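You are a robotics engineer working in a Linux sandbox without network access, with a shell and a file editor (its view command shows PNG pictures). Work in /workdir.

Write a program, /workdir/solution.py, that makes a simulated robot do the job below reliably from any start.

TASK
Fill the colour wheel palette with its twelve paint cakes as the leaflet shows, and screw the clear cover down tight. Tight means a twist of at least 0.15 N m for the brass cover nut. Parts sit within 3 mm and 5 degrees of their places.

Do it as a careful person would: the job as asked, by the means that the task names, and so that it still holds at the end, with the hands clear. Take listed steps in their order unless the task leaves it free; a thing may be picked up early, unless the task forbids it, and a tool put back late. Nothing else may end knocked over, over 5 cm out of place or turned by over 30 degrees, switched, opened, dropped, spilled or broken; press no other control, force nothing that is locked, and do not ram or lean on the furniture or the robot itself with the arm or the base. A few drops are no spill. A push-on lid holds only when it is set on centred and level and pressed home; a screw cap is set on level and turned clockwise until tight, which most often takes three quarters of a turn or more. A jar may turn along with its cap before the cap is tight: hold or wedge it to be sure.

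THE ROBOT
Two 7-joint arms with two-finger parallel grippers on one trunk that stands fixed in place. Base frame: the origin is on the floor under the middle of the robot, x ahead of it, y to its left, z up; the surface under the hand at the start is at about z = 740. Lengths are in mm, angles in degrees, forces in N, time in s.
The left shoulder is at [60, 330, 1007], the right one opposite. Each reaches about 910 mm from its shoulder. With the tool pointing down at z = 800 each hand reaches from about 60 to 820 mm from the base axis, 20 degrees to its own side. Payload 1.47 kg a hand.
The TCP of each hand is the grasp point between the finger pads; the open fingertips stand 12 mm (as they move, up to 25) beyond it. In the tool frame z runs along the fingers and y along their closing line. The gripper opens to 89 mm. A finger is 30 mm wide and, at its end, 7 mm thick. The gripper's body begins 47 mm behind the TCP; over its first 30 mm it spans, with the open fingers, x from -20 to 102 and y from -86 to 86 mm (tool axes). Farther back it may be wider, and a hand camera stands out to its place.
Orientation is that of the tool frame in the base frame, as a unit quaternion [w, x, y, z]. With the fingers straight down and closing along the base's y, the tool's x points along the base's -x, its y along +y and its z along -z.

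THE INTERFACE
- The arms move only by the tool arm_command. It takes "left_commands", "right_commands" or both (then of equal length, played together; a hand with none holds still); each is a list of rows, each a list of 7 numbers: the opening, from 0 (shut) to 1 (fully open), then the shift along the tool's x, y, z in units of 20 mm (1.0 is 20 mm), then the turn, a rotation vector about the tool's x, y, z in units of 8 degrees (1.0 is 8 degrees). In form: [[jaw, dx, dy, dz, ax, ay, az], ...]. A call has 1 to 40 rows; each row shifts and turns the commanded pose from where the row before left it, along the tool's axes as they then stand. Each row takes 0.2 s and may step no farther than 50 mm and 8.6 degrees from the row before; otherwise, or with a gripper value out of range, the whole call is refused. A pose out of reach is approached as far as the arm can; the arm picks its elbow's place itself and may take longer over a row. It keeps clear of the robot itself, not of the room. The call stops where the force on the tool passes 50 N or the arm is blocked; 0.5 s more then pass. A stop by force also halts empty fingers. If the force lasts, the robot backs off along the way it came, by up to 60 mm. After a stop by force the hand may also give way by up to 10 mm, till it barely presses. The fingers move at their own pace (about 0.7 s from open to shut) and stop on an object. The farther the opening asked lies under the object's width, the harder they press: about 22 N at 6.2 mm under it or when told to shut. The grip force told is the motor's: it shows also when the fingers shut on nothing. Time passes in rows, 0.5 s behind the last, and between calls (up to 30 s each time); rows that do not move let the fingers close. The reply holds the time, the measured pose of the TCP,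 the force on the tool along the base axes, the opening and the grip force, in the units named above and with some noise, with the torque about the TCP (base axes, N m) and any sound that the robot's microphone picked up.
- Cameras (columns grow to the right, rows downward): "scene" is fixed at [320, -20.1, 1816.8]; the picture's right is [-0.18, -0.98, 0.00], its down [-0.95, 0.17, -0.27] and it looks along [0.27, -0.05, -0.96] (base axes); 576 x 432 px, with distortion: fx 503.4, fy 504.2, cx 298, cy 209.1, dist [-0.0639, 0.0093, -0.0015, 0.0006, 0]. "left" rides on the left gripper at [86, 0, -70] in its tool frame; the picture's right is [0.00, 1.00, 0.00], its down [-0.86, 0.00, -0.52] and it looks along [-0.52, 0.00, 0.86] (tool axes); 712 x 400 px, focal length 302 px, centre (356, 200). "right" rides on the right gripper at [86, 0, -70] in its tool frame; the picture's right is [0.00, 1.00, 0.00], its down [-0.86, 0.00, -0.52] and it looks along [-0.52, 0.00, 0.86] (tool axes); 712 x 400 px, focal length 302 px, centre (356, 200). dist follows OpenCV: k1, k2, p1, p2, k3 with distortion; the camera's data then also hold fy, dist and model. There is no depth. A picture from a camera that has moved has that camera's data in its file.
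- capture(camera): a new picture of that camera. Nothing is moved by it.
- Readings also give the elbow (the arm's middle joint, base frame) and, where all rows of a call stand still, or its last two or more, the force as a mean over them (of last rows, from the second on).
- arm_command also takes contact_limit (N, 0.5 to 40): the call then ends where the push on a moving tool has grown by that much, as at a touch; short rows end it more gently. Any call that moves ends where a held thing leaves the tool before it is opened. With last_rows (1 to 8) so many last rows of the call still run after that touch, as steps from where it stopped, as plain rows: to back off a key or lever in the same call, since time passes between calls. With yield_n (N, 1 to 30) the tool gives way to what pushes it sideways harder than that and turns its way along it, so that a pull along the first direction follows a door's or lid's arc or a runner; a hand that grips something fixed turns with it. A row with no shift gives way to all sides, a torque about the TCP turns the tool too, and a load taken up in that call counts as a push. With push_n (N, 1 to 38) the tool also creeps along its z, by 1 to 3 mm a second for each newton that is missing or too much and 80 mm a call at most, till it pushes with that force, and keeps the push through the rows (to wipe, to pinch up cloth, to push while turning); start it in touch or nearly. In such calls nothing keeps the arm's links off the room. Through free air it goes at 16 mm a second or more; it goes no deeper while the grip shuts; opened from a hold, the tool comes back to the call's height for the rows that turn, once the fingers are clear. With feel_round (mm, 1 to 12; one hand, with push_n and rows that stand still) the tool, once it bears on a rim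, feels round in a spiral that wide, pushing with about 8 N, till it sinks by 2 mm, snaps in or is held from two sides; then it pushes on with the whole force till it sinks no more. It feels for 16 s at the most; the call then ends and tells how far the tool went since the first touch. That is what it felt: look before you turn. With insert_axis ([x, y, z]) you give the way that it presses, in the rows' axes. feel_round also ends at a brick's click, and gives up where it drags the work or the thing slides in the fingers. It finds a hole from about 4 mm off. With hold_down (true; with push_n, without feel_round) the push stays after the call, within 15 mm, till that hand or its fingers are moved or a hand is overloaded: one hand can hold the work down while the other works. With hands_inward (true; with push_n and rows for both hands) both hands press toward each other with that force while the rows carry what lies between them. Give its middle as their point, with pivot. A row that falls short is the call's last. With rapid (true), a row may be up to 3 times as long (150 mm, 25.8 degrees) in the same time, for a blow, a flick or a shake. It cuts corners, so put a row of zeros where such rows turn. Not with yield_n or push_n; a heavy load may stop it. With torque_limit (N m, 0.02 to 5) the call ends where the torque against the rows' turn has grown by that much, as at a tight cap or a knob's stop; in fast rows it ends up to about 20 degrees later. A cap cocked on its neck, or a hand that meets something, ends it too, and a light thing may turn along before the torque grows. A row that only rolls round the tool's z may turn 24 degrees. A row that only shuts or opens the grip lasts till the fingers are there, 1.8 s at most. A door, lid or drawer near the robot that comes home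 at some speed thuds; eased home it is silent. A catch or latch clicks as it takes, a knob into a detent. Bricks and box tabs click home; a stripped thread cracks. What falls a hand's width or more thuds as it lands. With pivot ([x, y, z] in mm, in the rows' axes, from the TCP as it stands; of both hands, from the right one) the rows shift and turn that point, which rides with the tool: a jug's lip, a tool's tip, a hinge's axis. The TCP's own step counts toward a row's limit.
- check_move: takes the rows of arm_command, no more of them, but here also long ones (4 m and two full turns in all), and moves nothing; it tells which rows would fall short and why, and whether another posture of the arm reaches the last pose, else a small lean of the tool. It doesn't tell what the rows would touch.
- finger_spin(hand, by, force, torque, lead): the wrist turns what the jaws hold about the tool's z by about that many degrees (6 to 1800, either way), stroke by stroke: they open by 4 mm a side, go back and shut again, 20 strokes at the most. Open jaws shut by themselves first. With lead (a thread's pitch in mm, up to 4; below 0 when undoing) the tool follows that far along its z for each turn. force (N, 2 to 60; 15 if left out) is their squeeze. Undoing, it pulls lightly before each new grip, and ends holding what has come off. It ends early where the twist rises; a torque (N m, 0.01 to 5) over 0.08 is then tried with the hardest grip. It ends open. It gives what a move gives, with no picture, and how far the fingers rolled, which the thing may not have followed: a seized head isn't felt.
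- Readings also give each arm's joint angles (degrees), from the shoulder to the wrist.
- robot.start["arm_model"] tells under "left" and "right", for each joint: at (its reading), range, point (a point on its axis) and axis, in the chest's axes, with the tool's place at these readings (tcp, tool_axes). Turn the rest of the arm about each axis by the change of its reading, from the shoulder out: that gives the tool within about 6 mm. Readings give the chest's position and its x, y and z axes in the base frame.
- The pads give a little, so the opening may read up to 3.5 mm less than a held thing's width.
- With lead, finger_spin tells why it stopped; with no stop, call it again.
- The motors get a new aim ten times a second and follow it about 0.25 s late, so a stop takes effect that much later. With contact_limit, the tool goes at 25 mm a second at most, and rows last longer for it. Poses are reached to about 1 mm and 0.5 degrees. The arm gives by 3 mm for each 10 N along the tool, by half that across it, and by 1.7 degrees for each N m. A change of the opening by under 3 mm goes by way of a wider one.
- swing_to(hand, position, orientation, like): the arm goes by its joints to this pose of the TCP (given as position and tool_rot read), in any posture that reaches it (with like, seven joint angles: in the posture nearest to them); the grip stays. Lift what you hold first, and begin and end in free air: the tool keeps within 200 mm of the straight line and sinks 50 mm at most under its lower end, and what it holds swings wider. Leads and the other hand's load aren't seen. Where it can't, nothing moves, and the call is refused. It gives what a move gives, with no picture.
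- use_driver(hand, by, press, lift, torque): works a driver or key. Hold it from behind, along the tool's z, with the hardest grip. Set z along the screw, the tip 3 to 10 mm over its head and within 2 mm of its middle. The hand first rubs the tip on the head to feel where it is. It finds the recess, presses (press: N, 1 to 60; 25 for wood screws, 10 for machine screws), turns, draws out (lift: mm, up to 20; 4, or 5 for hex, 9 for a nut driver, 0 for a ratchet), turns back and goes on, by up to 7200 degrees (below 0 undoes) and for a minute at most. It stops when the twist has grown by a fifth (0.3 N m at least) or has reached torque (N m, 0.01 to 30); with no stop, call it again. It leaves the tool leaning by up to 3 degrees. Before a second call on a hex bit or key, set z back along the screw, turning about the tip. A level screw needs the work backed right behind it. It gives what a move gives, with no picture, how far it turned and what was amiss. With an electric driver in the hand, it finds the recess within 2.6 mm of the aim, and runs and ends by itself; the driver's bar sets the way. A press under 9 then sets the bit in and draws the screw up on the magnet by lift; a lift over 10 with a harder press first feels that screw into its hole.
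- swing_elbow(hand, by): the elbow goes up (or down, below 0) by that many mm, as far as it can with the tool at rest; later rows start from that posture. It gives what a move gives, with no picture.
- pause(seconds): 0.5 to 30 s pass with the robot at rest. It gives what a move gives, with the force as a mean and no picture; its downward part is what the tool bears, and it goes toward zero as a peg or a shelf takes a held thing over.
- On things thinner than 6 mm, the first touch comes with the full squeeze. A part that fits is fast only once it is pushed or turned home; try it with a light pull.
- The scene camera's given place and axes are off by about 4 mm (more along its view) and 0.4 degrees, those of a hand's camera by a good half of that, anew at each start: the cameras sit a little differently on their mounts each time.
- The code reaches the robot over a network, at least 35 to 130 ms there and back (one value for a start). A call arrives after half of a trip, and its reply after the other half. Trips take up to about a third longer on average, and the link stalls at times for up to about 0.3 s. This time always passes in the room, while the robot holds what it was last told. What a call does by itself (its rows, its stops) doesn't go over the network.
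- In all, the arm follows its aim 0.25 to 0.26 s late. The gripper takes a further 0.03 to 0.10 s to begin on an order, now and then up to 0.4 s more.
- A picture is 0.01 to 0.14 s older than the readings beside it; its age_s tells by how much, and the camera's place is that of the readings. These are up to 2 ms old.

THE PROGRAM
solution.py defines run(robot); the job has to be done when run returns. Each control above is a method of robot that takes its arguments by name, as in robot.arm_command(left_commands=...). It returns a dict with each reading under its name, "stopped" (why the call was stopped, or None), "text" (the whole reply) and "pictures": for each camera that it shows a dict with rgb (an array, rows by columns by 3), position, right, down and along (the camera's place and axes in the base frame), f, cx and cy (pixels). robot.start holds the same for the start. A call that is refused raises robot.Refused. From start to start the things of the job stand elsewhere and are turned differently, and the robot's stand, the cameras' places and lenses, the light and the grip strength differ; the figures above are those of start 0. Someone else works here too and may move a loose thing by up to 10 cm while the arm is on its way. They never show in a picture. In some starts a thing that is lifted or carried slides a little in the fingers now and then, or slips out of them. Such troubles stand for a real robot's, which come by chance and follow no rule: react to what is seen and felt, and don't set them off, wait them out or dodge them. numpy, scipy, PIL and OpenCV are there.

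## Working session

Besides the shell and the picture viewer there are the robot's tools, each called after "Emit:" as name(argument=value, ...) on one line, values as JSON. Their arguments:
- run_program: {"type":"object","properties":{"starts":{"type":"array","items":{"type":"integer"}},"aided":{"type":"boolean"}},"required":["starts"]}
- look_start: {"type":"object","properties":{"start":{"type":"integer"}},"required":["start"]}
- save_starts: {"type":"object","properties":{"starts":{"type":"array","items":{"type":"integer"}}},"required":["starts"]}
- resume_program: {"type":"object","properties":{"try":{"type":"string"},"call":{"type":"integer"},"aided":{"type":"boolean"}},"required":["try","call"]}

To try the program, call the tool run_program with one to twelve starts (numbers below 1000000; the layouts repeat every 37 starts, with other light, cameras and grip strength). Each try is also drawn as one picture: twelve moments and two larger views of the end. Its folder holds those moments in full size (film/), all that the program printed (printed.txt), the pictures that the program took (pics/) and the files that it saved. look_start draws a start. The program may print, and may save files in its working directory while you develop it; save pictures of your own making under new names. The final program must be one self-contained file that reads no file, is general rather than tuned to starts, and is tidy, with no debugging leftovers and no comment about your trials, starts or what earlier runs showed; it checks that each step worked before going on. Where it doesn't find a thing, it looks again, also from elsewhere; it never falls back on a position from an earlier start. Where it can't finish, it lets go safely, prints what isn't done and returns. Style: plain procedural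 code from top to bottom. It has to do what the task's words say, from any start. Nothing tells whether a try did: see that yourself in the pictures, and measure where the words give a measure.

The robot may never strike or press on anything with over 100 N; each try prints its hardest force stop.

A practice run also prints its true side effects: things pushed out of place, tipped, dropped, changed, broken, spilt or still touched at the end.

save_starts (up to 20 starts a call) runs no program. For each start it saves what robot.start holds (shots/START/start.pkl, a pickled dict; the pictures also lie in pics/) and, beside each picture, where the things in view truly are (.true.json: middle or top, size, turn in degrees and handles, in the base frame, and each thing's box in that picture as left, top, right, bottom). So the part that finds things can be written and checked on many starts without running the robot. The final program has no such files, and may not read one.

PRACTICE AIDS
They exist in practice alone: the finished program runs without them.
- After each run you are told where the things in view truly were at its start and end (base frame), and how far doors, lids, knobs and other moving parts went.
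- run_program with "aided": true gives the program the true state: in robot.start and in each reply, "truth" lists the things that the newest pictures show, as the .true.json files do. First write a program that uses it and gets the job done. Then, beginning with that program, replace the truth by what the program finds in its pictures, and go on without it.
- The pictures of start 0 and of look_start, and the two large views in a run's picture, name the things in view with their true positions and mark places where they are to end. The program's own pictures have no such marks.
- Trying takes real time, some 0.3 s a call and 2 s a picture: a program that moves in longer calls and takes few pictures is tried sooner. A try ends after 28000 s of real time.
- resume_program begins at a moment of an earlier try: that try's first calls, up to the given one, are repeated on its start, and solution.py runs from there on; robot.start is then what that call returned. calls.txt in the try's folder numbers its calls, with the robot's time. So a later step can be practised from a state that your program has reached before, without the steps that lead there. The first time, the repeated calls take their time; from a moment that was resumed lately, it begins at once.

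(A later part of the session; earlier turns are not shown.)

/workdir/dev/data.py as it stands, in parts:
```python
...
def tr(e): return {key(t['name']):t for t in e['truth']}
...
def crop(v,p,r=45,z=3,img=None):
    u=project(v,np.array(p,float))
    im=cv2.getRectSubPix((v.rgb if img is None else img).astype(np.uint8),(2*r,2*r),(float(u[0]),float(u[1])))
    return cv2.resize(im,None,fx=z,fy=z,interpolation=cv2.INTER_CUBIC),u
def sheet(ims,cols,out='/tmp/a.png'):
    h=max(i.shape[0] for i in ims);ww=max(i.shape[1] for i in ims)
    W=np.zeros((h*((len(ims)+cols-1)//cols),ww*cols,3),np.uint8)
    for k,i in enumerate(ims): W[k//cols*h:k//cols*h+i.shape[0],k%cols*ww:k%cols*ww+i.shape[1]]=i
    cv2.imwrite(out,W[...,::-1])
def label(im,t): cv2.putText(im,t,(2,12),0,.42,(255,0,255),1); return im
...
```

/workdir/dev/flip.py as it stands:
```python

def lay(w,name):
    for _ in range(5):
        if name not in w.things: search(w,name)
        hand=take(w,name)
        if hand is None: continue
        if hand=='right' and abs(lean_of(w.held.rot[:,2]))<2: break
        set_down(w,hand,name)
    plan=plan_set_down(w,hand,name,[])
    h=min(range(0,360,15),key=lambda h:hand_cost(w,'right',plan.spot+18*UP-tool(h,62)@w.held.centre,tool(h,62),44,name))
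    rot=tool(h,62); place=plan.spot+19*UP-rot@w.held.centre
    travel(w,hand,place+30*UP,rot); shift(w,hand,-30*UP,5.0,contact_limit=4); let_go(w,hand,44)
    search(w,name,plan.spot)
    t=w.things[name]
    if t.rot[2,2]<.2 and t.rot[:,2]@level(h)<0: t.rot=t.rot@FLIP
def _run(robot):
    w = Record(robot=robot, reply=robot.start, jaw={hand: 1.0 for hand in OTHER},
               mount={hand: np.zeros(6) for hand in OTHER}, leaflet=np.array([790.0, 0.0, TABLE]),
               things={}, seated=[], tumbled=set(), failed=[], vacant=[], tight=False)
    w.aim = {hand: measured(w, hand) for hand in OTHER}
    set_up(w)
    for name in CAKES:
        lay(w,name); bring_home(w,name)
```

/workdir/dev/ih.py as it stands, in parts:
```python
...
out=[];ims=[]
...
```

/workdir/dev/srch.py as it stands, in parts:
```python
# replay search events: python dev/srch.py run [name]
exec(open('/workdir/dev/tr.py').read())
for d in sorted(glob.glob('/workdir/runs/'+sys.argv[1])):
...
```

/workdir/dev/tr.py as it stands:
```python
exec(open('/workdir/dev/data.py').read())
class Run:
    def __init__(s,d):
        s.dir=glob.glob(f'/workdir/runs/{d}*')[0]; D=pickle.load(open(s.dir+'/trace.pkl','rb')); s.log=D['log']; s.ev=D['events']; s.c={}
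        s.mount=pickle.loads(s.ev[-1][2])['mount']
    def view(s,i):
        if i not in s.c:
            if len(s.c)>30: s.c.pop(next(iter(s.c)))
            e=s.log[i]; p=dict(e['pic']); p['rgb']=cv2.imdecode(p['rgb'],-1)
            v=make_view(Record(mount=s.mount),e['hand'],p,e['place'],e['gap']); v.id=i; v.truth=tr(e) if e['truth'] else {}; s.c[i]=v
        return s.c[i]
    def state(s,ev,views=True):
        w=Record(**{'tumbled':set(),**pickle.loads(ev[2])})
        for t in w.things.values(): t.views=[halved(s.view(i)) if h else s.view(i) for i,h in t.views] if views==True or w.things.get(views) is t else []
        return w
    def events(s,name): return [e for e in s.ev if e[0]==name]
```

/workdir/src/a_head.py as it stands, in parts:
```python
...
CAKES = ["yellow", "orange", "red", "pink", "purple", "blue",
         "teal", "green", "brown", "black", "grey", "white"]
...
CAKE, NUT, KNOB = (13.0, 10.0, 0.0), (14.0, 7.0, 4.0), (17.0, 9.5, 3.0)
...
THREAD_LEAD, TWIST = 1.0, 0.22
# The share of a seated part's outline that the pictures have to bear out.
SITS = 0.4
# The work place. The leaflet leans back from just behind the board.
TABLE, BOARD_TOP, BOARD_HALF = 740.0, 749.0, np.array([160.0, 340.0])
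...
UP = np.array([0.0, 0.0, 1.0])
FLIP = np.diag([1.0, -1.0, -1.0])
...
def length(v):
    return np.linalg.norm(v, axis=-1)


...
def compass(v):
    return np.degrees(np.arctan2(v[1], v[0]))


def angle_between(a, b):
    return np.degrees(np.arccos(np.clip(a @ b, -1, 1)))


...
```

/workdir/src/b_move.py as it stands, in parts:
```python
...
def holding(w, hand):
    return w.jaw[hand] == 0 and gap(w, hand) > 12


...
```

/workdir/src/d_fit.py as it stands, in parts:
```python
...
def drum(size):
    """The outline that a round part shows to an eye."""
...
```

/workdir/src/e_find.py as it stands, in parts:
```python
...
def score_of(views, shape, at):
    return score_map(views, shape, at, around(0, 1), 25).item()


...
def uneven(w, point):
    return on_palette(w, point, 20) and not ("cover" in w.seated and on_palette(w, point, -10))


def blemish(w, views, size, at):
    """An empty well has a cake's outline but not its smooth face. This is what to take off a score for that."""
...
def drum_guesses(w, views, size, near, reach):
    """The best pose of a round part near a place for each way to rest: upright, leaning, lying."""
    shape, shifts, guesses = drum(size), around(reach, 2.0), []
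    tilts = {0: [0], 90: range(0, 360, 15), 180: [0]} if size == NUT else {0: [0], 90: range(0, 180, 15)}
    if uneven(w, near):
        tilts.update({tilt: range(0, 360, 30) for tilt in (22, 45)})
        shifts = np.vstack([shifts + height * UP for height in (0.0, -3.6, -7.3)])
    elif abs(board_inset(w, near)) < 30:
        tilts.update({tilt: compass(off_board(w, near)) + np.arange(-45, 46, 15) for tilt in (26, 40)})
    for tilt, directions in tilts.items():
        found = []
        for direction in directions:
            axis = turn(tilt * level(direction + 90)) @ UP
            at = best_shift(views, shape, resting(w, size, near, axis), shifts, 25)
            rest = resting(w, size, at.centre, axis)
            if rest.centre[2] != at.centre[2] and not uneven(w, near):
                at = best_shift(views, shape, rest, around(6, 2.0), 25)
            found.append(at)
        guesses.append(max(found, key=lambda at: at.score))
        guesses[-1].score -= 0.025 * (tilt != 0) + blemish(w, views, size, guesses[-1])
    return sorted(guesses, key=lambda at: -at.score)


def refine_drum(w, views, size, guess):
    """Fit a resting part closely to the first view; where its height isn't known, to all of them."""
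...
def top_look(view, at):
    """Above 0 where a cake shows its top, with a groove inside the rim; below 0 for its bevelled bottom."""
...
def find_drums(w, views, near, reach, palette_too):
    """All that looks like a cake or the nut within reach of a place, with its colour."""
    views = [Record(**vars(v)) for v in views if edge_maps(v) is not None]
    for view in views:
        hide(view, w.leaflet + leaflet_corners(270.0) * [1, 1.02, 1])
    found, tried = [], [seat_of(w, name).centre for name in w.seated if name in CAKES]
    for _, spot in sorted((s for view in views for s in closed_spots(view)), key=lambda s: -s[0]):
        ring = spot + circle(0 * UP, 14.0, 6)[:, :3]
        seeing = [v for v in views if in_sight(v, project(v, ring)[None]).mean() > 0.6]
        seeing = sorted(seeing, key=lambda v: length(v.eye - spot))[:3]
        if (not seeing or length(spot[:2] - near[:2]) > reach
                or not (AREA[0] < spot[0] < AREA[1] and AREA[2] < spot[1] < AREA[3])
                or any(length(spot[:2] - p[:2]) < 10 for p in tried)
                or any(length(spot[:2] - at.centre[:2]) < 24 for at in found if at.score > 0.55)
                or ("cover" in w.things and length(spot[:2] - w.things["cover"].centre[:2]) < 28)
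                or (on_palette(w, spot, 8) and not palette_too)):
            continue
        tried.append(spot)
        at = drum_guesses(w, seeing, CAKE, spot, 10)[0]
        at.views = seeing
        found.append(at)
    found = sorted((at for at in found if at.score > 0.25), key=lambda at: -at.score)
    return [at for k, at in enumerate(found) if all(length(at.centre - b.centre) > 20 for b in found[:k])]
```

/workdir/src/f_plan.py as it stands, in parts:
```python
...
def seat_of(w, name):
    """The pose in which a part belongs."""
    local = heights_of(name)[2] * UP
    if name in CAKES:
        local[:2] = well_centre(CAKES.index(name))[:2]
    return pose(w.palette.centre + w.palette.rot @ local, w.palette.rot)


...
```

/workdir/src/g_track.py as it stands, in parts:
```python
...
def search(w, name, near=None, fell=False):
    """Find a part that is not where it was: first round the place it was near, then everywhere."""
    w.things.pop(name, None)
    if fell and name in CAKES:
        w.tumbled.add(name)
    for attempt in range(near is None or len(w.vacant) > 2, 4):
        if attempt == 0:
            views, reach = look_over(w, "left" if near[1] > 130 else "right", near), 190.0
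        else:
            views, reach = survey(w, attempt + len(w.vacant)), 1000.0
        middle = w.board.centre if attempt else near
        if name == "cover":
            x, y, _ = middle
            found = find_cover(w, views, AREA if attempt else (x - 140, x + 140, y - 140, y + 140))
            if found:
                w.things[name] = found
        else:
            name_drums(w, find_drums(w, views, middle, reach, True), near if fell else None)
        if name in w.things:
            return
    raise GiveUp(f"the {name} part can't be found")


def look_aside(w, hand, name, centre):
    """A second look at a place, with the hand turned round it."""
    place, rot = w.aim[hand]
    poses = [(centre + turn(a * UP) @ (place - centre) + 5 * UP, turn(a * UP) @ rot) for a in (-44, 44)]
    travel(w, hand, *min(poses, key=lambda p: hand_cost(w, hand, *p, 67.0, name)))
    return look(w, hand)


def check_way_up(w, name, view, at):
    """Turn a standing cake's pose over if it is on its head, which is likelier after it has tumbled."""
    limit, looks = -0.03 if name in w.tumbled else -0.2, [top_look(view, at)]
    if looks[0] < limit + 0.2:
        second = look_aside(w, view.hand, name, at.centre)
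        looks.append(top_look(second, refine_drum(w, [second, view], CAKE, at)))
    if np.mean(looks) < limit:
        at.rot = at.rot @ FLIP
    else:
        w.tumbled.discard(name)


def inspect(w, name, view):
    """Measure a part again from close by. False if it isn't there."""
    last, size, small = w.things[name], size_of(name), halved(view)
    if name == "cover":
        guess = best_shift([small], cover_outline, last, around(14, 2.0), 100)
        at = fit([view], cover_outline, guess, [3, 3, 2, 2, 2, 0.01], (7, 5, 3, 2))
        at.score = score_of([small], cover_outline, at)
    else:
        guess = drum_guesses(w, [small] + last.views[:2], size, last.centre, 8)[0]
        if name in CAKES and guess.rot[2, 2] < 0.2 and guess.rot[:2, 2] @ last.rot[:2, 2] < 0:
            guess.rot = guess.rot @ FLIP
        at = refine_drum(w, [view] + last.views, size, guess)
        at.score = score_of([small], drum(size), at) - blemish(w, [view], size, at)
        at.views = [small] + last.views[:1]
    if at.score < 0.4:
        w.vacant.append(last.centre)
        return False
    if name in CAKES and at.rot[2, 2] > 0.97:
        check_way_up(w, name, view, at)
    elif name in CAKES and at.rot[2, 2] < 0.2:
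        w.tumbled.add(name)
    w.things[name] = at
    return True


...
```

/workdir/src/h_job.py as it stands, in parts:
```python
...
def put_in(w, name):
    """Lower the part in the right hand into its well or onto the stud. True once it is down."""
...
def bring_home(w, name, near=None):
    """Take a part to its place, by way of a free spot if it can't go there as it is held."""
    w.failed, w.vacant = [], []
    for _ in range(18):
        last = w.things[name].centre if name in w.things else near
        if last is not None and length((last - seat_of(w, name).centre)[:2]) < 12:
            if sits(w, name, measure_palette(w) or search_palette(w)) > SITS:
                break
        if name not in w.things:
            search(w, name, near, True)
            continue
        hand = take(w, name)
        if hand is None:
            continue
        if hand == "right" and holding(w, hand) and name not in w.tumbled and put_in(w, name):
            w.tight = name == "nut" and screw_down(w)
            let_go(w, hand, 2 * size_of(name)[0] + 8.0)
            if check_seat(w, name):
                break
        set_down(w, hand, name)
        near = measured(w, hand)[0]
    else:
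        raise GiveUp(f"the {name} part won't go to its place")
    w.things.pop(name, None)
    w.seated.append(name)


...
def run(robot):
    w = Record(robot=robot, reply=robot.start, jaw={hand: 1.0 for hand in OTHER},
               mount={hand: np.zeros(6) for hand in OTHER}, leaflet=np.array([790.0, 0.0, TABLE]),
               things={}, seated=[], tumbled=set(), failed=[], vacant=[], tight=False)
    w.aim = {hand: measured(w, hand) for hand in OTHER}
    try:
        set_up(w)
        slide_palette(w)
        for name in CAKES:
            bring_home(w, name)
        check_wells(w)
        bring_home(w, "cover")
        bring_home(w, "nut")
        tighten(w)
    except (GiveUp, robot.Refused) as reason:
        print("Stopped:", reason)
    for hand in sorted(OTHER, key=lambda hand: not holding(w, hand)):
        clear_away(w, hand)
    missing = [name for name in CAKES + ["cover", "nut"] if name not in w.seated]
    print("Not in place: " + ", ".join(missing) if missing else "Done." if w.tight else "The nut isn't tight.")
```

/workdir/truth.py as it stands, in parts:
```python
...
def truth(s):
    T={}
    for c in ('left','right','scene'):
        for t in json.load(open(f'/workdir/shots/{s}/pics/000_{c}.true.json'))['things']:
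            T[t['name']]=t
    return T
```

```bash
cd /workdir; f(){ sed -n "/===== $2/,/===== $3/p" runs/$1/trace.txt | grep -v "swing\|touch" | sed 's/  */ /g' | cut -d' ' -f3- | cut -c1-150; }; f 021_start32 grey cover | head -90
```

```text
bring_home ===== grey
plan_grasp right [ 388. -251. 775.] h10 t0 cost4 True 
inspect #105 True [ 388.5 -251.1 750. ] t0>97 s0.52 true [ 388. -251. 750.] t0 
take right gap 26.4 held [-0.2 -0. 24.5] lean -0 
in_hand #106 -> [-1.6 0. 24.7] lean -0.5 sup 0.24 true [-2. -0.1 24.6] t0 
palette_stands #106 True [ 568.8 -167.1 756.8] yaw 0.8 sup 0.60 
put_in True [0. 0.3 0.6] 
palette_stands #107 True [ 569. -166.9 756.8] yaw 0.7 sup 0.64 
sits grey n1 0.66 off [ 1.7 -0.4 2.6] tilt 13.9 sup 0.55 true [ 605. -101. 768.] t0 
check_seat True 
bring_home ===== white
plan_grasp left [520. 136. 784.] h-20 t0 cost26 False 
inspect #108 True [519.5 137.3 759. ] t0>-137 s0.65 true [519. 137. 759.] t0 
take left gap 25.7 held [ 0.2 0. 24.4] lean -0 
in_hand #109 -> [ 0.1 0. 24.5] lean -0.4 sup 0.43 true [-0.4 -0. 24.3] t0 
plan_set_down left [540. -20. 784.] h-15 t0 cost7 
inspect #110 True [542.4 -21.1 759. ] t0>-164 s0.72 true [542. -21. 759.] t0 
set_down None 
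plan_grasp right [542. -21. 784.] h30 t0 cost0 True 
inspect #111 True [541.9 -21.1 759. ] t0>-140 s0.64 true [542. -21. 759.] t0 
take right gap 26.0 held [ 0.9 0. 24.6] lean -0 
DROP white right [ 633.8 -129.3 823.5]
travel FAILED right [ 633. -128. 823.] at [ 634. -129. 824.] J[18. 35. 2. 92. -1. 53. 80.] 
put_in False [ 0.6 -1.4 31.4] 
set_down None 
measure_palette True [ 569.2 -166.9 756.6] t0>75 yaw 0.7 sup 0.71 true [ 569. -167. 780.] t0 
sits white n4 0.40 off [0.8 0.1 2.7] tilt 14.1 sup 0.29 true [ 634. -127. 773.] t61 
measure_palette True [ 569.2 -166.9 756.7] t0>-4 yaw 0.8 sup 0.73 true [ 569. -167. 780.] t0 
sits yellow n4 0.66 off [-0.3 -0.8 1.6] tilt 15.3 sup 0.31 true [ 644. -166. 768.] t0 
sits orange n4 0.71 off [ 0.2 -0.6 1.8] tilt 15.4 sup 0.30 true [ 634. -203. 768.] t0 
sits red n4 0.74 off [ 0.6 -1.4 2.2] tilt 14.9 sup 0.26 true [ 608. -231. 768.] t0 
sits pink n4 0.67 off [-0.1 -0.4 2.2] tilt 14.9 sup 0.34 true [ 571. -242. 768.] t0 
sits purple n4 0.70 off [-0. -0.6 1.6] tilt 14.7 sup 0.40 true [ 533. -233. 768.] t0 
sits blue n4 0.69 off [ 0.3 -0.9 1.8] tilt 14.7 sup 0.40 true [ 505. -206. 768.] t0 
sits teal n4 0.67 off [ 0.9 -0.8 2.3] tilt 13.4 sup 0.36 true [ 494. -168. 768.] t0 
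sits green n4 0.64 off [ 1.4 -0.6 2.7] tilt 13.4 sup 0.37 true [ 504. -130. 768.] t0 
sits brown n4 0.62 off [ 0.2 -0.7 1.9] tilt 14.7 sup 0.40 true [ 531. -102. 768.] t0 
sits black n4 0.60 off [-0.6 -1. 1.9] tilt 14.5 sup 0.44 true [568. -92. 768.] t0 
sits grey n4 0.68 off [-1.2 -0.8 2. ] tilt 14.5 sup 0.50 true [ 605. -101. 768.] t0 
sits white n4 0.39 off [1. 0.1 3.1] tilt 14.7 sup 0.31 true [ 634. -127. 773.] t61 
bring_home ===== white
measure_palette True [ 569.2 -167. 756.6] t0>81 yaw 0.7 sup 0.69 true [ 569. -167. 780.] t0 
sits white n4 0.40 off [1. 0.1 2.9] tilt 14.2 sup 0.30 true [ 634. -127. 773.] t61 
search white (array([ 633.6, -128.6, 767.3]), True) from #124
search -> [ 633.6 -126.8 773.4] t45>-60 s0.41 true [ 634. -127. 773.] t61 [12s]
measure_palette True [ 569.2 -166.9 756.8] t0>71 yaw 0.7 sup 0.71 true [ 569. -167. 780.] t0 
sits white n4 0.39 off [0.9 0.3 3.3] tilt 13.8 sup 0.31 true [ 634. -127. 773.] t61 
plan_grasp right [ 640. -138. 796.] h-60 t32 cost25 True 
inspect #130 False [ 635. -124.4 773.5] t51>-93 s0.37 true [ 634. -127. 773.] t61 
search white (array([ 633.6, -126.8, 773.4]),) from #131
search -> [ 605.3 -105.3 771.5] t22>90 s0.52 true [ 634. -127. 773.] t61 [39s]
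take None [39s]
plan_grasp right [609. -99. 795.] h-46 t16 cost26 True 
inspect #141 True [ 605.5 -101.9 767.7] t2>108 s0.61 true [ 634. -127. 773.] t61 
take right gap 26.1 held [ 0.6 0. 24.5] lean -0 
in_hand #142 -> [ 0.2 -0. 24.4] lean 0.3 sup 0.41 true [ 0.5 -0.8 50.4] t61 
palette_stands #142 True [ 568.8 -166.8 756.8] yaw 0.8 sup 0.56 
! arm_command {'push_n': 5, 'feel_round': 3} [ 635.5 -125.2 823.3] 26.1 
in_hand #143 -> [-1.6 0.1 22.7] lean 24.5 sup 0.33 true [-4.2 1.8 45.1] t65 
palette_stands #143 True [ 568.7 -166.6 756.8] yaw 0.8 sup 0.57 
put_in False [ 0.4 -0.8 29.2] 
in_hand #144 -> [-1.6 0.1 22.6] lean 24.6 sup 0.31 true [-4. 1.7 45.1] t65 
plan_set_down right [594. -14. 780.] h-45 t25 cost11 
top_look 0.08
inspect #145 True [607.9 -29.9 758.9] t0>136 s0.69 true [674. -76. 759.] t0 
set_down None 
plan_grasp right [608. -30. 784.] h30 t0 cost0 True 
inspect #146 True [607.7 -30. 759. ] t0>-159 s0.68 true [674. -76. 759.] t0 
take right gap 26.1 held [-0.7 0. 24.3] lean 0 
in_hand #147 -> [-0.6 0. 24.5] lean -0.3 sup 0.43 true [-25.9 -61.4 64. ] t0 
palette_stands #147 True [ 568.8 -166.4 756.8] yaw 0.9 sup 0.59 
put_in True [ 0.2 -0.1 0.3] 
palette_stands #148 True [ 569. -166.4 756.8] yaw 0.9 sup 0.60 
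sits white n1 0.63 off [ 0.6 -1.3 2.5] tilt 14.5 sup 0.55 true [674. -76. 759.] t0 
sits white n2 0.63 off [ 1. -1. 2.2] tilt 14.5 sup 0.53 true [674. -76. 759.] t0 
check_seat True 
bring_home ===== cover
```

```bash
cd /workdir; f(){ sed -n "/===== $2/,/===== $3/p" runs/$1/trace.txt | grep -v "swing\|touch" | sed 's/  */ /g' | cut -d' ' -f3- | cut -c1-150; }; f 021_start34 white cover | grep -v "sits [^w]"; echo; f 021_start35 red pink; echo;  f 021_start36 purple cover
```

```text
bring_home ===== white
plan_grasp right [ 748. -161. 784.] h12 t8 cost5 True 
inspect #100 True [ 752.1 -161.7 759. ] t0>-140 s0.71 true [ 752. -162. 759.] t0 
take right gap 25.5 held [-1.2 0. 23.9] lean 8 
DROP white right [680.8 -27.3 824.7]
travel FAILED right [681. -27. 822.] at [681. -27. 825.] J[ 37. 55. -16. 59. 5. 66. 86.] 
put_in False [-0.3 -0.6 33.6] 
set_down None 
measure_palette True [618.6 -68. 756.7] t0>-22 yaw 2.0 sup 0.74 true [619. -68. 780.] t0 
sits white n4 -0.11 off [-0.5 -1.1 2.4] tilt 14.7 sup 0.39 true [623. -24. 768.] t180 
search white (array([680.8, -27.3, 824.7]), True) from #105
search -> [622.8 -23.9 766.7] t0>0 s0.64 true [623. -24. 768.] t180 [20s]
plan_grasp right [621. -30. 791.] h72 t16 cost52 True 
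top_look -0.31
top_look -0.43
inspect #107 True [622.6 -23.8 766.1] t179>158 s0.63 true [623. -24. 768.] t180 
plan_grasp None 
take None [4s]
plan_grasp right [622. -30. 790.] h-101 t8 cost120 False 
top_look 0.06
top_look -0.02
inspect #109 True [622.5 -23.7 766.2] t1>-73 s0.57 true [623. -24. 768.] t180 
take right gap 26.0 held [-0.4 -0. 24.9] lean -15 
in_hand #111 -> [-2.9 -0. 23.2] lean -14.3 sup 0.29 true [-1.7 -0.2 20.9] t178 
palette_stands #111 True [617.9 -67.9 756.7] yaw 2.0 sup 0.60 
! arm_command {'push_n': 5, 'feel_round': 3} [686.1 -33.3 792.5] 26.0 stopped in row 3 (right hand): it sank and bears again, or is held from two side
in_hand #112 -> [-2.8 0. 23.1] lean -14.5 sup 0.35 true [-2.2 0.4 21.1] t177 
palette_stands #112 True [618.2 -67.9 756.7] yaw 1.9 sup 0.57 
! arm_command {'push_n': 5, 'feel_round': 3} [684.5 -36.9 792.4] 26.0 stopped in row 3 (right hand): it sank and bears again, or is held from two side
in_hand #113 -> [-2.6 0.1 23. ] lean -14.5 sup 0.34 true [-1.8 0.1 21.5] t177 
palette_stands #113 True [617.1 -69.3 756.7] yaw 1.5 sup 0.60 
! arm_command {'push_n': 5, 'feel_round': 3} [679.6 -40.5 792.5] 25.5 
put_in False [-4.5 -4.9 11.8] [3s]
in_hand #114 -> [-2. 0.1 23.4] lean -14.3 sup 0.25 true [-2.2 -0.1 22.4] t177 
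plan_set_down right [557. 63. 781.] h-75 t14 cost9 
top_look 0.01
inspect #115 True [558.1 68.4 758.9] t0>-72 s0.64 true [558. 69. 759.] t180 
set_down None 
plan_grasp right [558. 68. 784.] h40 t0 cost0 True 
top_look -0.25
top_look -0.11
inspect #116 True [558.4 69.9 758.9] t0>14 s0.71 true [558. 69. 759.] t180 
take right gap 26.0 held [ 0.9 0. 24.9] lean 0 
in_hand #118 -> [ 0.9 0.1 25.2] lean 0.4 sup 0.55 true [ 0.4 -0. 24.3] t180 
palette_stands #118 True [612.1 -73.3 756.7] yaw 1.6 sup 0.57 
put_in True [0.3 0.8 0.4] 
palette_stands #119 True [612.2 -73.2 756.7] yaw 1.7 sup 0.62 
sits white n1 0.69 off [ 0.9 -0.8 3.1] tilt 14.5 sup 0.45 true [676. -34. 768.] t180 
check_seat True 
measure_palette True [612.1 -72.8 756.6] t0>33 yaw 1.5 sup 0.72 true [612. -73. 780.] t0 
sits white n4 0.65 off [-0.1 -0.4 1.9] tilt 14.3 sup 0.47 true [676. -34. 768.] t180 
bring_home ===== cover

c99 bring_home ===== red
c99 plan_grasp right [307. 66. 775.] h120 t8 cost6 True 
c104 inspect #19 True [305. 69.1 750. ] t0>-73 s0.74 true [305. 69. 750.] t0 
c109 take right gap 26.0 held [-0.6 0. 25.1] lean 8 
c110 DROP red right [ 546.1 -189.6 857.5]
c110 travel FAILED right [ 607. -253. 824.] at [ 546. -190. 858.] J[ 35. 16. -20. 117. 8. 48. -62.] 
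c110 put_in False [-63.2 60.6 64.5] 
c110 set_down None 
c110 search red (array([ 546.1, -189.6, 857.5]), True) from #20
c118 search -> [ 539.9 -205.5 767. ] t0>0 s0.78 true [ 539. -206. 768.] t180 [15s]
c118 plan_grasp right [ 540. -205. 792.] h30 t0 cost1 True 
c123 top_look 0.06
c126 top_look -0.71
c126 inspect #22 True [ 539.5 -205.7 767.5] t180>112 s0.64 true [ 539. -206. 768.] t180 
c126 take None 
c126 plan_grasp right [ 548. -199. 788.] h37 t24 cost98 False 
c129 inspect #24 False [ 539.5 -205.8 767. ] t1>38 s0.27 true [ 539. -206. 768.] t180 
c129 search red (array([ 539.5, -205.7, 767.5]),) from #25
c135 search -> [ 540.1 -205.5 767. ] t0>0 s0.77 true [ 539. -206. 768.] t180 [13s]
c135 take None [14s]
c135 plan_grasp right [ 540. -206. 792.] h30 t0 cost1 True 
c140 top_look -0.00
c143 top_look -0.51
c143 inspect #27 True [ 539.7 -205.8 767.3] t180>30 s0.64 true [ 539. -206. 768.] t180 
c143 take None 
c143 plan_grasp right [ 549. -199. 788.] h36 t24 cost98 False 
c148 inspect #29 False [ 539.5 -205.8 767.1] t1>41 s0.25 true [ 539. -206. 768.] t180 
c148 search red (array([ 539.7, -205.8, 767.3]),) from #30
c154 search -> [ 540.3 -205.6 767. ] t0>0 s0.73 true [ 539. -206. 768.] t180 [19s]
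c154 take None [20s]
c154 plan_grasp right [ 540. -206. 792.] h30 t0 cost1 True 
c162 top_look -0.57
c162 inspect #32 True [ 539.7 -205.8 767.3] t180>61 s0.63 true [ 539. -206. 768.] t180 
c162 take None 
c162 plan_grasp right [ 549. -199. 788.] h36 t24 cost97 False 
c165 inspect #34 False [ 539.7 -205.8 766.9] t1>51 s0.35 true [ 539. -206. 768.] t180 
c165 search red (array([ 539.7, -205.8, 767.3]),) from #35
c191 search -> [ 541.6 -209.1 767.5] t22>120 s0.56 true [ 539. -206. 768.] t180 [28s]
c191 take None [30s]
c191 plan_grasp right [ 537. -201. 794.] h21 t22 cost48 True 
c197 inspect #43 True [ 539.8 -205.6 767.2] t2>-168 s0.60 true [ 539. -206. 768.] t180 
c197 plan_grasp None 
c197 take None 
c197 plan_grasp right [ 539. -206. 793.] h30 t2 cost5 True 
c202 top_look 0.07
c202 inspect #45 True [ 539.9 -205.4 767.8] t1>-164 s0.63 true [ 539. -206. 768.] t180 
c209 take right gap 26.0 held [ 0.4 0. 25. ] lean 0 
c212 in_hand #46 -> [ 0.1 0. 25.1] lean 0.8 sup 0.48 true [-0.7 0.5 24.2] t179 
c212 palette_stands #46 True [ 570.7 -186.1 757.2] yaw 0.5 sup 0.59 
c218 ! arm_command {'push_n': 5, 'feel_round': 3} [ 603.8 -254.3 792.9] 26.0 stopped in row 3 (right hand): it sank and bears again, or is held from t
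c218 put_in True [-4.4 -3.3 -0.1] 
c223 palette_stands #47 True [ 567.9 -188.5 757.2] yaw -1.1 sup 0.62 
c223 sits red n1 0.72 off [ 1.4 -0.3 2.5] tilt 15.2 sup 0.48 true [ 604. -254. 768.] t180 
c223 check_seat True 
c223 bring_home ===== pink

c222 bring_home ===== purple
c222 plan_grasp right [713. 15. 783.] h24 t16 cost10 True 
c225 inspect #39 True [719.9 18.2 758.9] t0>2 s0.70 true [720. 18. 759.] t0 
c229 take right gap 26.1 held [ 0.4 -0. 25.8] lean 16 
c230 DROP purple right [ 526.3 -225.4 859.4]
c230 travel FAILED right [ 526. -226. 824.] at [ 526. -225. 859.] J[ 37. 7. -23. 130. -6. 38. 62.] 
c230 put_in False [-3. 1.7 66. ] 
c230 set_down None 
c250 measure_palette True [ 570. -164.9 757.2] t0>-178 yaw -0.2 sup 0.71 true [ 570. -165. 780.] t0 
c250 sits purple n4 0.05 off [ 1.2 -0.6 2.3] tilt 15.8 sup 0.37 true [ 532. -229. 773.] t72 
c250 search purple (array([ 526.3, -225.4, 859.4]), True) from #44
c352 search -> [ 533.9 -231.1 774. ] t45>180 s0.51 true [ 532. -229. 773.] t72 [98s]
c372 measure_palette True [ 570.1 -164.8 757.4] t0>174 yaw -0.2 sup 0.71 true [ 570. -165. 780.] t0 
c372 sits purple n4 0.14 off [ 1.1 -1.1 1.9] tilt 14.7 sup 0.35 true [ 532. -229. 773.] t72 
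c372 plan_grasp right [ 534. -231. 792.] h-0 t0 cost32 False 
c377 inspect #74 True [ 533.6 -229.7 773.8] t44>85 s0.59 true [ 532. -229. 773.] t72 
c377 plan_grasp None 
c377 take None 
c397 measure_palette True [ 570. -164.8 757.3] t0>172 yaw -0.2 sup 0.71 true [ 570. -165. 780.] t0 
c397 sits purple n4 0.22 off [ 0.9 -0.6 2.4] tilt 14.9 sup 0.34 true [ 532. -229. 773.] t72 
c397 plan_grasp right [ 529. -230. 799.] h70 t16 cost63 False 
c402 inspect #79 True [ 532. -229.9 772.2] t41>87 s0.48 true [ 532. -229. 773.] t72 
c408 search purple (array([ 532. , -229.9, 772.2]),) from #80
c416 search -> [ 533.4 -230.5 774.1] t45>180 s0.50 true [ 533. -230. 773.] t64 [16s]
c416 take None [19s]
c436 measure_palette True [ 570.1 -164.7 757.4] t0>169 yaw -0.2 sup 0.71 true [ 570. -165. 780.] t0 
c436 sits purple n4 0.26 off [ 1.1 -0.9 1.8] tilt 15.4 sup 0.35 true [ 533. -230. 773.] t64 
c436 plan_grasp right [ 533. -230. 793.] h-0 t0 cost31 False 
c441 inspect #86 True [ 533.7 -230.5 774.3] t46>119 s0.52 true [ 533. -230. 773.] t64 
c441 plan_grasp None 
c441 take None 
c461 measure_palette True [ 570.2 -164.8 757.2] t0>138 yaw -0.2 sup 0.71 true [ 570. -165. 780.] t0 
c461 sits purple n4 0.18 off [ 1. -1. 2.3] tilt 15.5 sup 0.32 true [ 533. -230. 773.] t64 
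c461 plan_grasp right [ 527. -219. 797.] h118 t32 cost38 True 
c466 inspect #91 True [ 533.7 -231.1 772.3] t27>78 s0.52 true [ 533. -230. 773.] t64 
c466 plan_grasp None 
c466 take None 
c486 measure_palette True [ 570.1 -164.8 757.3] t0>152 yaw -0.2 sup 0.71 true [ 570. -165. 780.] t0 
c486 sits purple n4 0.27 off [ 0.6 -0.9 2. ] tilt 15.6 sup 0.35 true [ 533. -230. 773.] t64 
c486 plan_grasp right [ 536. -220. 797.] h-27 t27 cost42 True 
c491 inspect #96 True [ 535.9 -228.4 779.6] t45>3 s0.59 true [ 533. -230. 773.] t64 
c498 search purple (array([ 535.9, -228.4, 779.6]),) from #97
c504 search -> [ 533.9 -231. 774.1] t45>180 s0.51 true [ 533. -230. 773.] t64 [16s]
c504 take None [18s]
c524 measure_palette True [ 570.1 -164.8 757.3] t0>152 yaw -0.2 sup 0.70 true [ 570. -165. 780.] t0 
c524 sits purple n4 0.25 off [ 0.6 -0.8 2.2] tilt 15.7 sup 0.33 true [ 533. -230. 773.] t64 
c524 plan_grasp right [ 534. -231. 793.] h-0 t0 cost32 False 
c529 inspect #103 False [ 534.7 -230.6 772.2] t45>-180 s0.37 true [ 533. -230. 773.] t64 
c529 search purple (array([ 533.9, -231. , 774.1]),) from #104
```

```bash
cd /workdir; grep -h " sits cover" runs/01[4-9]_*/trace.txt runs/02*/trace.txt | awk '{print $5,$6}' | sort | tr '\n' ';'; echo; python - <<'E'
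def sub(p,a,b):
    s=open(p).read(); assert s.count(a)==1,(p,a,s.count(a)); open(p,'w').write(s.replace(a,b))
def between(p,a,b,new):
    s=open(p).read(); i=s.index(a); j=s.index(b,i); open(p,'w').write(s[:i]+new+s[j:])
between('src/g_track.py','def check_way_up','def inspect','''def check_way_up(w, name, view, at):
    """Add up the signs that a standing cake shows its top; if they are against it, turn its pose over."""
    w.top_signs[name] += top_look(view, at)
    if -0.5 < w.top_signs[name] < 2 * SURE_OF_TOP:
        second = look_aside(w, view.hand, name, at.centre)
        w.top_signs[name] += top_look(second, refine_drum(w, [second, view], CAKE, at))
    if w.top_signs[name] < 0:
        at.rot = at.rot @ FLIP


''')
sub('src/g_track.py','''at.rot[2, 2] > 0.97:
        check_way_up''','''at.rot[2, 2] > 0.97 and not uneven(w, at.centre):
        check_way_up''')
sub('src/g_track.py','''at.rot[2, 2] < 0.2:
        w.tumbled.add(name)''','''at.rot[2, 2] < 0.2:
        w.top_signs[name] = 0.0''')
sub('src/g_track.py','''        w.tumbled.add(name)
    for attempt''','''        w.top_signs[name] = 0.0
    for attempt''')
sub('src/h_job.py','''things={}, seated=[], tumbled=set(), failed=[], vacant=[], tight=False)''','''things={}, seated=[], top_signs=dict.fromkeys(CAKES, 0.4), failed=[], vacant=[], tight=False)''')
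sub('src/h_job.py','''        if hand == "right" and holding(w, hand) and name not in w.tumbled and put_in(w, name):''','''        right_way_up = name not in CAKES or w.top_signs[name] > SURE_OF_TOP
        if hand == "right" and holding(w, hand) and right_way_up and put_in(w, name):''')
sub('src/a_head.py','''# The share of a seated part's outline that the pictures have to bear out.
SITS = 0.4
''','''# What the pictures have to bear out: the share of a seated part's outline, the signs of a cake's top.
SITS, SURE_OF_TOP = 0.47, 0.1
''')
sub('src/e_find.py','for tilt in (22, 45)})','for tilt in (22, 45, 67)})')
sub('src/e_find.py','''    found, tried = [], [seat_of(w, name).centre for name in w.seated if name in CAKES]
''','''    taken = [seat_of(w, name).centre for name in w.seated if name in CAKES]
    found, tried = [], list(taken)
''')
sub('src/e_find.py','''    return [at for k, at in enumerate(found) if all(length(at.centre - b.centre) > 20 for b in found[:k])]
''','''    return [at for k, at in enumerate(found)
            if all(length(at.centre - other) > 18 for other in taken + [b.centre for b in found[:k]])]
''')
s=open('dev/flip.py').read().replace("tumbled=set()","top_signs=dict.fromkeys(CAKES, 0.4)"); open('dev/flip.py','w').write(s)
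sub('dev/tr.py',"'tumbled':set()","'top_signs':dict.fromkeys(CAKES,.4)")
E
cat dev/srch.py; cat > dev/insp.py <<'E'
exec(open('/workdir/dev/tr.py').read())
check_way_up=lambda *a:None
P=lambda at:'%s t%.0f>%.0f s%.2f'%(at.centre.round(1),angle_between(at.rot[:,2],UP),compass(at.rot[:,2]),at.score)
for d in [d.split('/')[-1] for p in sys.argv[1:] for d in sorted(glob.glob('/workdir/runs/'+p))]:
    R=Run(d)
    for ev in R.events('inspect'):
        name,i=ev[1]; w=R.state(ev,False)
        if name=='cover' or not uneven(w,w.things[name].centre): continue
        w=R.state(ev,name); v=R.view(i); t=v.truth.get(name); was=P(w.things[name]) if hasattr(w.things[name],'score') else ''; ok=inspect(w,name,v)
        print(d,name,i,ok,P(w.things[name]) if ok else '','| true',t and (t['centre'],t['tilt']),'| was',was)
E
python dev/insp.py 021_start32 021_start36 021_start35 021_start34
```

```text
n1 0.60;n1 0.80;n1 0.81;n1 0.81;n1 0.81;n1 0.81;n1 0.81;n1 0.82;n1 0.82;n1 0.82;n1 0.82;n1 0.82;n1 0.82;n1 0.82;n1 0.82;n1 0.82;n1 0.82;n1 0.82;n1 0.82;n1 0.83;n1 0.83;n1 0.83;n1 0.83;n1 0.83;n1 0.83;n1 0.83;n1 0.83;n1 0.84;n1 0.84;n1 0.84;n1 0.85;n1 0.86;n1 0.86;n2 0.80;
# replay search events: python dev/srch.py run [name]
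exec(open('/workdir/dev/tr.py').read())
for d in sorted(glob.glob('/workdir/runs/'+sys.argv[1])):
    R=Run(d.split('/')[-1]+'/../'+d.split('/')[-1]); L=[l for l in open(R.dir+'/trace.txt') if ' from #' in l]; n=0; last=None
    for ev,l in zip(R.events('search'),L):
        name=ev[1][0]; i=int(l.split('#')[-1])
        if len(sys.argv)>2 and name not in sys.argv[2].split(','): continue
        w=R.state(ev,False)
        if len(ev[1])<2 or ev[1][1] is None or len(w.vacant)>2: continue
        n=n+1 if name==last else 0; last=name
        if n>1: continue
        V=[R.view(i),R.view(i+1)]; near=ev[1][1]; w.things.pop(name,None); T={**V[0].truth,**V[1].truth}.get(name); t0=time.time()
        if name=='cover': r=find_cover(w,V,(near[0]-140,near[0]+140,near[1]-140,near[1]+140)); s=r and r.support
        else:
            F=find_drums(w,V,near,190.,True); name_drums(w,F,near); r=w.things.get(name); s=r and r.score
        ok=r is not None and T and length(r.centre-T['centre'])<4
        onp=T and on_palette(w,np.array(T['centre']))
        if not ok or onp or name=='cover': print(d[-7:],i,name,r and (r.centre.round(1),round(angle_between(r.rot[:,2],UP)),round(s,2)),T and (T['centre'],T['tilt']),'ONPAL' if onp else '','%.0fs'%(time.time()-t0))
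021_start32 green 80 True [ 586.6 -138.1  770.5] t89>62 s0.66 | true ([586.0, -138.0, 771.0], 90) | was [ 586.4 -138.4  769.8] t90>60 s0.68
021_start32 black 93 True [618.1 -63.6 757.4] t0>-120 s0.69 | true ([618.0, -64.0, 759.0], 180) | was [618.7 -62.9 759. ] t0>0 s0.67
021_start32 black 95 True [618.2 -63.2 757.9] t3>-118 s0.70 | true ([618.0, -64.0, 759.0], 180) | was [618.1 -63.6 757.4] t180>60 s0.69
021_start32 white 130 True [ 633.4 -126.9  773.6] t61>97 s0.53 | true ([634.0, -127.0, 773.0], 61) | was [ 633.6 -126.8  773.4] t45>-60 s0.41
021_start32 white 141 True [ 605.5 -101.9  767.7] t2>108 s0.61 | true ([634.0, -127.0, 773.0], 61) | was [ 605.3 -105.3  771.5] t22>90 s0.52
021_start36 purple 74 True [ 533.6 -229.7  773.8] t44>85 s0.59 | true ([532.0, -229.0, 773.0], 72) | was [ 533.9 -231.1  774. ] t45>180 s0.51
021_start36 purple 79 True [ 532.  -229.9  772.2] t41>87 s0.48 | true ([532.0, -229.0, 773.0], 72) | was [ 533.6 -229.7  773.8] t44>85 s0.59
021_start36 purple 86 True [ 533.1 -230.5  774. ] t64>-24 s0.68 | true ([533.0, -230.0, 773.0], 64) | was [ 533.4 -230.5  774.1] t45>180 s0.50
021_start36 purple 91 True [ 533.2 -230.6  773.9] t66>-25 s0.59 | true ([533.0, -230.0, 773.0], 64) | was [ 533.7 -230.5  774.3] t46>119 s0.52
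021_start36 purple 96 True [ 532.4 -230.5  773.5] t64>-24 s0.70 | true ([533.0, -230.0, 773.0], 64) | was [ 533.7 -231.1  772.3] t27>78 s0.52
021_start36 purple 103 True [ 533.  -230.2  773.9] t64>-23 s0.67 | true ([533.0, -230.0, 773.0], 64) | was [ 533.9 -231.   774.1] t45>180 s0.51
021_start35 red 22 True [ 539.5 -205.7  767.5] t0>-68 s0.64 | true ([539.0, -206.0, 768.0], 180) | was [ 539.9 -205.5  767. ] t0>0 s0.78
021_start35 red 24 False  | true ([539.0, -206.0, 768.0], 180) | was [ 539.5 -205.7  767.5] t180>112 s0.64
021_start35 red 27 True [ 539.7 -205.8  767.3] t0>-150 s0.64 | true ([539.0, -206.0, 768.0], 180) | was [ 540.1 -205.5  767. ] t0>0 s0.77
021_start35 red 29 False  | true ([539.0, -206.0, 768.0], 180) | was [ 539.7 -205.8  767.3] t180>30 s0.64
021_start35 red 32 True [ 539.7 -205.8  767.3] t0>-119 s0.63 | true ([539.0, -206.0, 768.0], 180) | was [ 540.3 -205.6  767. ] t0>0 s0.73
021_start35 red 34 False  | true ([539.0, -206.0, 768.0], 180) | was [ 539.7 -205.8  767.3] t180>61 s0.63
021_start35 red 43 True [ 539.8 -205.6  767.2] t2>-168 s0.60 | true ([539.0, -206.0, 768.0], 180) | was [ 541.6 -209.1  767.5] t22>120 s0.56
021_start35 red 45 True [ 539.9 -205.4  767.8] t1>-164 s0.63 | true ([539.0, -206.0, 768.0], 180) | was [ 539.8 -205.6  767.2] t2>-168 s0.60
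021_start35 blue 64 True [ 531.3 -125.1  773.5] t37>62 s0.70 | true ([531.0, -125.0, 773.0], 37) | was [ 532.1 -125.   773.9] t45>60 s0.62
021_start35 green 79 True [537.3 -81.4 759.6] t1>-26 s0.72 | true ([537.0, -82.0, 759.0], 0) | was [536.8 -81.3 759. ] t0>0 s0.72
021_start35 brown 94 True [ 532.8 -124.2  773.6] t49>-174 s0.70 | true ([532.0, -124.0, 773.0], 48) | was [ 533.3 -124.3  773.7] t45>180 s0.69
021_start34 purple 42 True [546.9 -90.7 775.9] t1>-58 s0.66 | true ([547.0, -91.0, 776.0], 0) | was [546.6 -90.2 774.5] t0>0 s0.74
021_start34 white 107 True [622.6 -23.8 766.1] t1>-22 s0.63 | true ([623.0, -24.0, 768.0], 180) | was [622.8 -23.9 766.7] t0>0 s0.64
021_start34 white 109 True [622.5 -23.7 766.2] t1>-73 s0.57 | true ([623.0, -24.0, 768.0], 180) | was [622.6 -23.8 766.1] t179>158 s0.63
```

```bash
cd /workdir; python - <<'E'
def sub(p,a,b):
    s=open(p).read(); assert s.count(a)==1,(p,a,s.count(a)); open(p,'w').write(s.replace(a,b))
def between(p,a,b,new):
    s=open(p).read(); i=s.index(a); j=s.index(b,i); open(p,'w').write(s[:i]+new+s[j:])
sub('src/e_find.py','tilts.update({tilt: range(0, 360, 30) for tilt in (22, 45, 67)})','tilts.update({22: range(0, 360, 30), 45: range(0, 360, 20), 67: range(0, 360, 15)})')
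between('src/g_track.py','        guess = drum_guesses(w, [small]','    if at.score < 0.4:','''        guesses = drum_guesses(w, [small] + last.views[:2], size, last.centre, 8)
        at = max((refine_drum(w, [view] + last.views, size, guess)
                  for guess in guesses[:4 if uneven(w, last.centre) else 1]), key=lambda at: at.support)
        if name in CAKES and abs(at.rot[2, 2]) < 0.2 and at.rot[:2, 2] @ last.rot[:2, 2] < 0:
            at.rot = at.rot @ FLIP
        at.score = score_of([small], drum(size), at) - blemish(w, [view], size, at)
        at.views = [small] + last.views[:1]
''')
E
(python dev/insp.py 021_start32 021_start36 021_start35 021_start34 020_start15 020_start16 > /tmp/i.txt &  python dev/srch.py '021_start3[256]' ; wait; cat /tmp/i.txt | cut -d'|' -f1,2)
cat > /tmp/x.py <<'E'
exec(open('/workdir/dev/tr.py').read())
ims=[]
for d,n,I in (('021_start35','red',(22,24,29)),('021_start36','purple',(44,45,74)),('021_start32','white',(124,125,130))):
    R=Run(d)
    for i in I:
        v=R.view(i); ims.append(label(crop(v,v.truth[n]['centre'],50,3)[0],str(i)))
sheet(ims,3)
E
python /tmp/x.py
```

```text
start32 78 green (array([ 586.4, -138.4,  769.8]), 90, np.float32(0.68)) ([586.0, -138.0, 771.0], 90) ONPAL 23s
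start32 124 white (array([ 633.6, -126.8,  773. ]), 67, np.float32(0.51)) ([634.0, -127.0, 773.0], 61) ONPAL 20s
start32 131 white None ([634.0, -127.0, 773.0], 61) ONPAL 18s
start35 20 red (array([ 539.9, -205.5,  767. ]), 0, np.float32(0.78)) ([539.0, -206.0, 768.0], 180) ONPAL 32s
start35 25 red (array([ 540.1, -205.5,  767. ]), 0, np.float32(0.77)) ([539.0, -206.0, 768.0], 180) ONPAL 28s
start35 62 blue (array([ 532.1, -125. ,  773.9]), 45, np.float32(0.62)) ([531.0, -125.0, 773.0], 37) ONPAL 25s
start35 88 brown (array([ 533.3, -124.3,  773.7]), 45, np.float32(0.69)) ([532.0, -124.0, 773.0], 48) ONPAL 20s
start35 121 cover (array([ 563.4, -271.2,  792.2]), 20, np.float64(0.74)) ([563.0, -272.0, 791.0], 21) ONPAL 11s
start35 127 nut (array([ 602.3, -246.7,  789.6]), 0, np.float32(0.73)) ([602.0, -247.0, 789.0], 2) ONPAL 20s
start36 44 purple (array([ 532.8, -229.6,  773.6]), 67, np.float64(0.58)) ([532.0, -229.0, 773.0], 72) ONPAL 24s
start36 80 purple (array([ 533.4, -230.5,  773.8]), 67, np.float64(0.64)) ([533.0, -230.0, 773.0], 64) ONPAL 21s
021_start32 green 80 True [ 586.6 -138.1  770.5] t89>62 s0.66 | true ([586.0, -138.0, 771.0], 90) 
021_start32 black 93 True [618.1 -63.6 757.4] t0>-120 s0.69 | true ([618.0, -64.0, 759.0], 180) 
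021_start32 black 95 True [618.2 -63.2 757.9] t3>-118 s0.70 | true ([618.0, -64.0, 759.0], 180) 
021_start32 white 130 True [ 633.8 -127.2  773.7] t64>101 s0.52 | true ([634.0, -127.0, 773.0], 61) 
021_start32 white 141 True [ 605.5 -101.9  767.7] t2>108 s0.61 | true ([634.0, -127.0, 773.0], 61) 
021_start36 purple 74 True [ 533.  -229.4  773.7] t72>-39 s0.60 | true ([532.0, -229.0, 773.0], 72) 
021_start36 purple 79 True [ 532.8 -229.6  772.4] t69>-38 s0.56 | true ([532.0, -229.0, 773.0], 72) 
021_start36 purple 86 True [ 533.1 -230.5  774. ] t64>-24 s0.68 | true ([533.0, -230.0, 773.0], 64) 
021_start36 purple 91 True [ 533.2 -230.6  773.9] t66>-25 s0.59 | true ([533.0, -230.0, 773.0], 64) 
021_start36 purple 96 True [ 532.4 -230.5  773.6] t64>-23 s0.70 | true ([533.0, -230.0, 773.0], 64) 
021_start36 purple 103 True [ 533.  -230.2  773.9] t64>-23 s0.68 | true ([533.0, -230.0, 773.0], 64) 
021_start35 red 22 True [ 539.5 -205.7  767.5] t0>-68 s0.64 | true ([539.0, -206.0, 768.0], 180) 
021_start35 red 24 False  | true ([539.0, -206.0, 768.0], 180) 
021_start35 red 27 True [ 539.7 -205.8  767.3] t0>-150 s0.64 | true ([539.0, -206.0, 768.0], 180) 
021_start35 red 29 False  | true ([539.0, -206.0, 768.0], 180) 
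021_start35 red 32 True [ 539.7 -205.8  767.3] t0>-119 s0.63 | true ([539.0, -206.0, 768.0], 180) 
021_start35 red 34 False  | true ([539.0, -206.0, 768.0], 180) 
021_start35 red 43 True [ 539.8 -205.6  767.2] t2>-168 s0.60 | true ([539.0, -206.0, 768.0], 180) 
021_start35 red 45 True [ 539.9 -205.4  767.8] t1>-164 s0.63 | true ([539.0, -206.0, 768.0], 180) 
021_start35 blue 64 True [ 531.3 -125.1  773.5] t37>62 s0.70 | true ([531.0, -125.0, 773.0], 37) 
021_start35 green 79 True [537.3 -81.4 759.6] t1>-26 s0.72 | true ([537.0, -82.0, 759.0], 0) 
021_start35 brown 94 True [ 532.8 -124.2  773.6] t49>-174 s0.70 | true ([532.0, -124.0, 773.0], 48) 
021_start34 purple 42 True [546.9 -90.7 775.9] t1>-58 s0.66 | true ([547.0, -91.0, 776.0], 0) 
021_start34 white 107 True [622.6 -23.8 766.1] t1>-22 s0.63 | true ([623.0, -24.0, 768.0], 180) 
021_start34 white 109 True [622.5 -23.7 766.2] t1>-73 s0.57 | true ([623.0, -24.0, 768.0], 180) 
020_start15 grey 75 True [ 564.3 -162.5  771.1] t91>-141 s0.63 | true ([565.0, -162.0, 771.0], 90) 
020_start15 grey 76 True [ 564.5 -162.2  770.7] t89>-141 s0.68 | true ([565.0, -162.0, 771.0], 90) 
020_start15 grey 79 True [ 564.4 -162.3  771.4] t89>-141 s0.56 | true ([565.0, -162.0, 771.0], 90) 
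020_start15 grey 80 True [ 564.2 -162.4  771.2] t89>-141 s0.59 | true ([565.0, -162.0, 771.0], 90) 
020_start15 grey 83 True [ 568.  -167.9  770.9] t94>-140 s0.49 | true ([569.0, -167.0, 771.0], 90) 
020_start15 grey 86 True [ 568.2 -167.4  771. ] t91>-140 s0.67 | true ([569.0, -167.0, 771.0], 90) 
020_start15 grey 89 True [ 568.3 -167.7  771.5] t90>-139 s0.44 | true ([569.0, -167.0, 771.0], 90) 
020_start15 grey 92 True [ 563.8 -161.2  770.8] t89>-143 s0.61 | true ([564.0, -161.0, 771.0], 90) 
020_start15 grey 93 True [ 563.6 -161.5  770.9] t91>-142 s0.59 | true ([564.0, -161.0, 771.0], 90) 
020_start15 grey 96 True [ 563.9 -161.2  771. ] t88>-141 s0.65 | true ([564.0, -161.0, 771.0], 90) 
020_start15 grey 97 True [ 563.6 -161.7  771.2] t92>-141 s0.60 | true ([564.0, -161.0, 771.0], 90) 
020_start15 grey 100 True [ 563.5 -161.3  770.6] t90>-142 s0.63 | true ([564.0, -161.0, 771.0], 90) 
020_start15 grey 101 True [ 563.7 -161.   769.9] t89>-143 s0.47 | true ([564.0, -161.0, 771.0], 90) 
020_start15 grey 104 True [ 563.5 -161.6  771.1] t90>-142 s0.63 | true ([564.0, -161.0, 771.0], 90) 
020_start15 grey 105 True [ 563.3 -161.7  771.5] t91>-142 s0.57 | true ([564.0, -161.0, 771.0], 90) 
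020_start15 grey 108 True [ 563.5 -161.4  771.4] t89>-142 s0.66 | true ([564.0, -161.0, 771.0], 90) 
020_start16 orange 27 True [ 637.3 -215.2  775.1] t0>107 s0.69 | true ([637.0, -215.0, 776.0], 180) 
```

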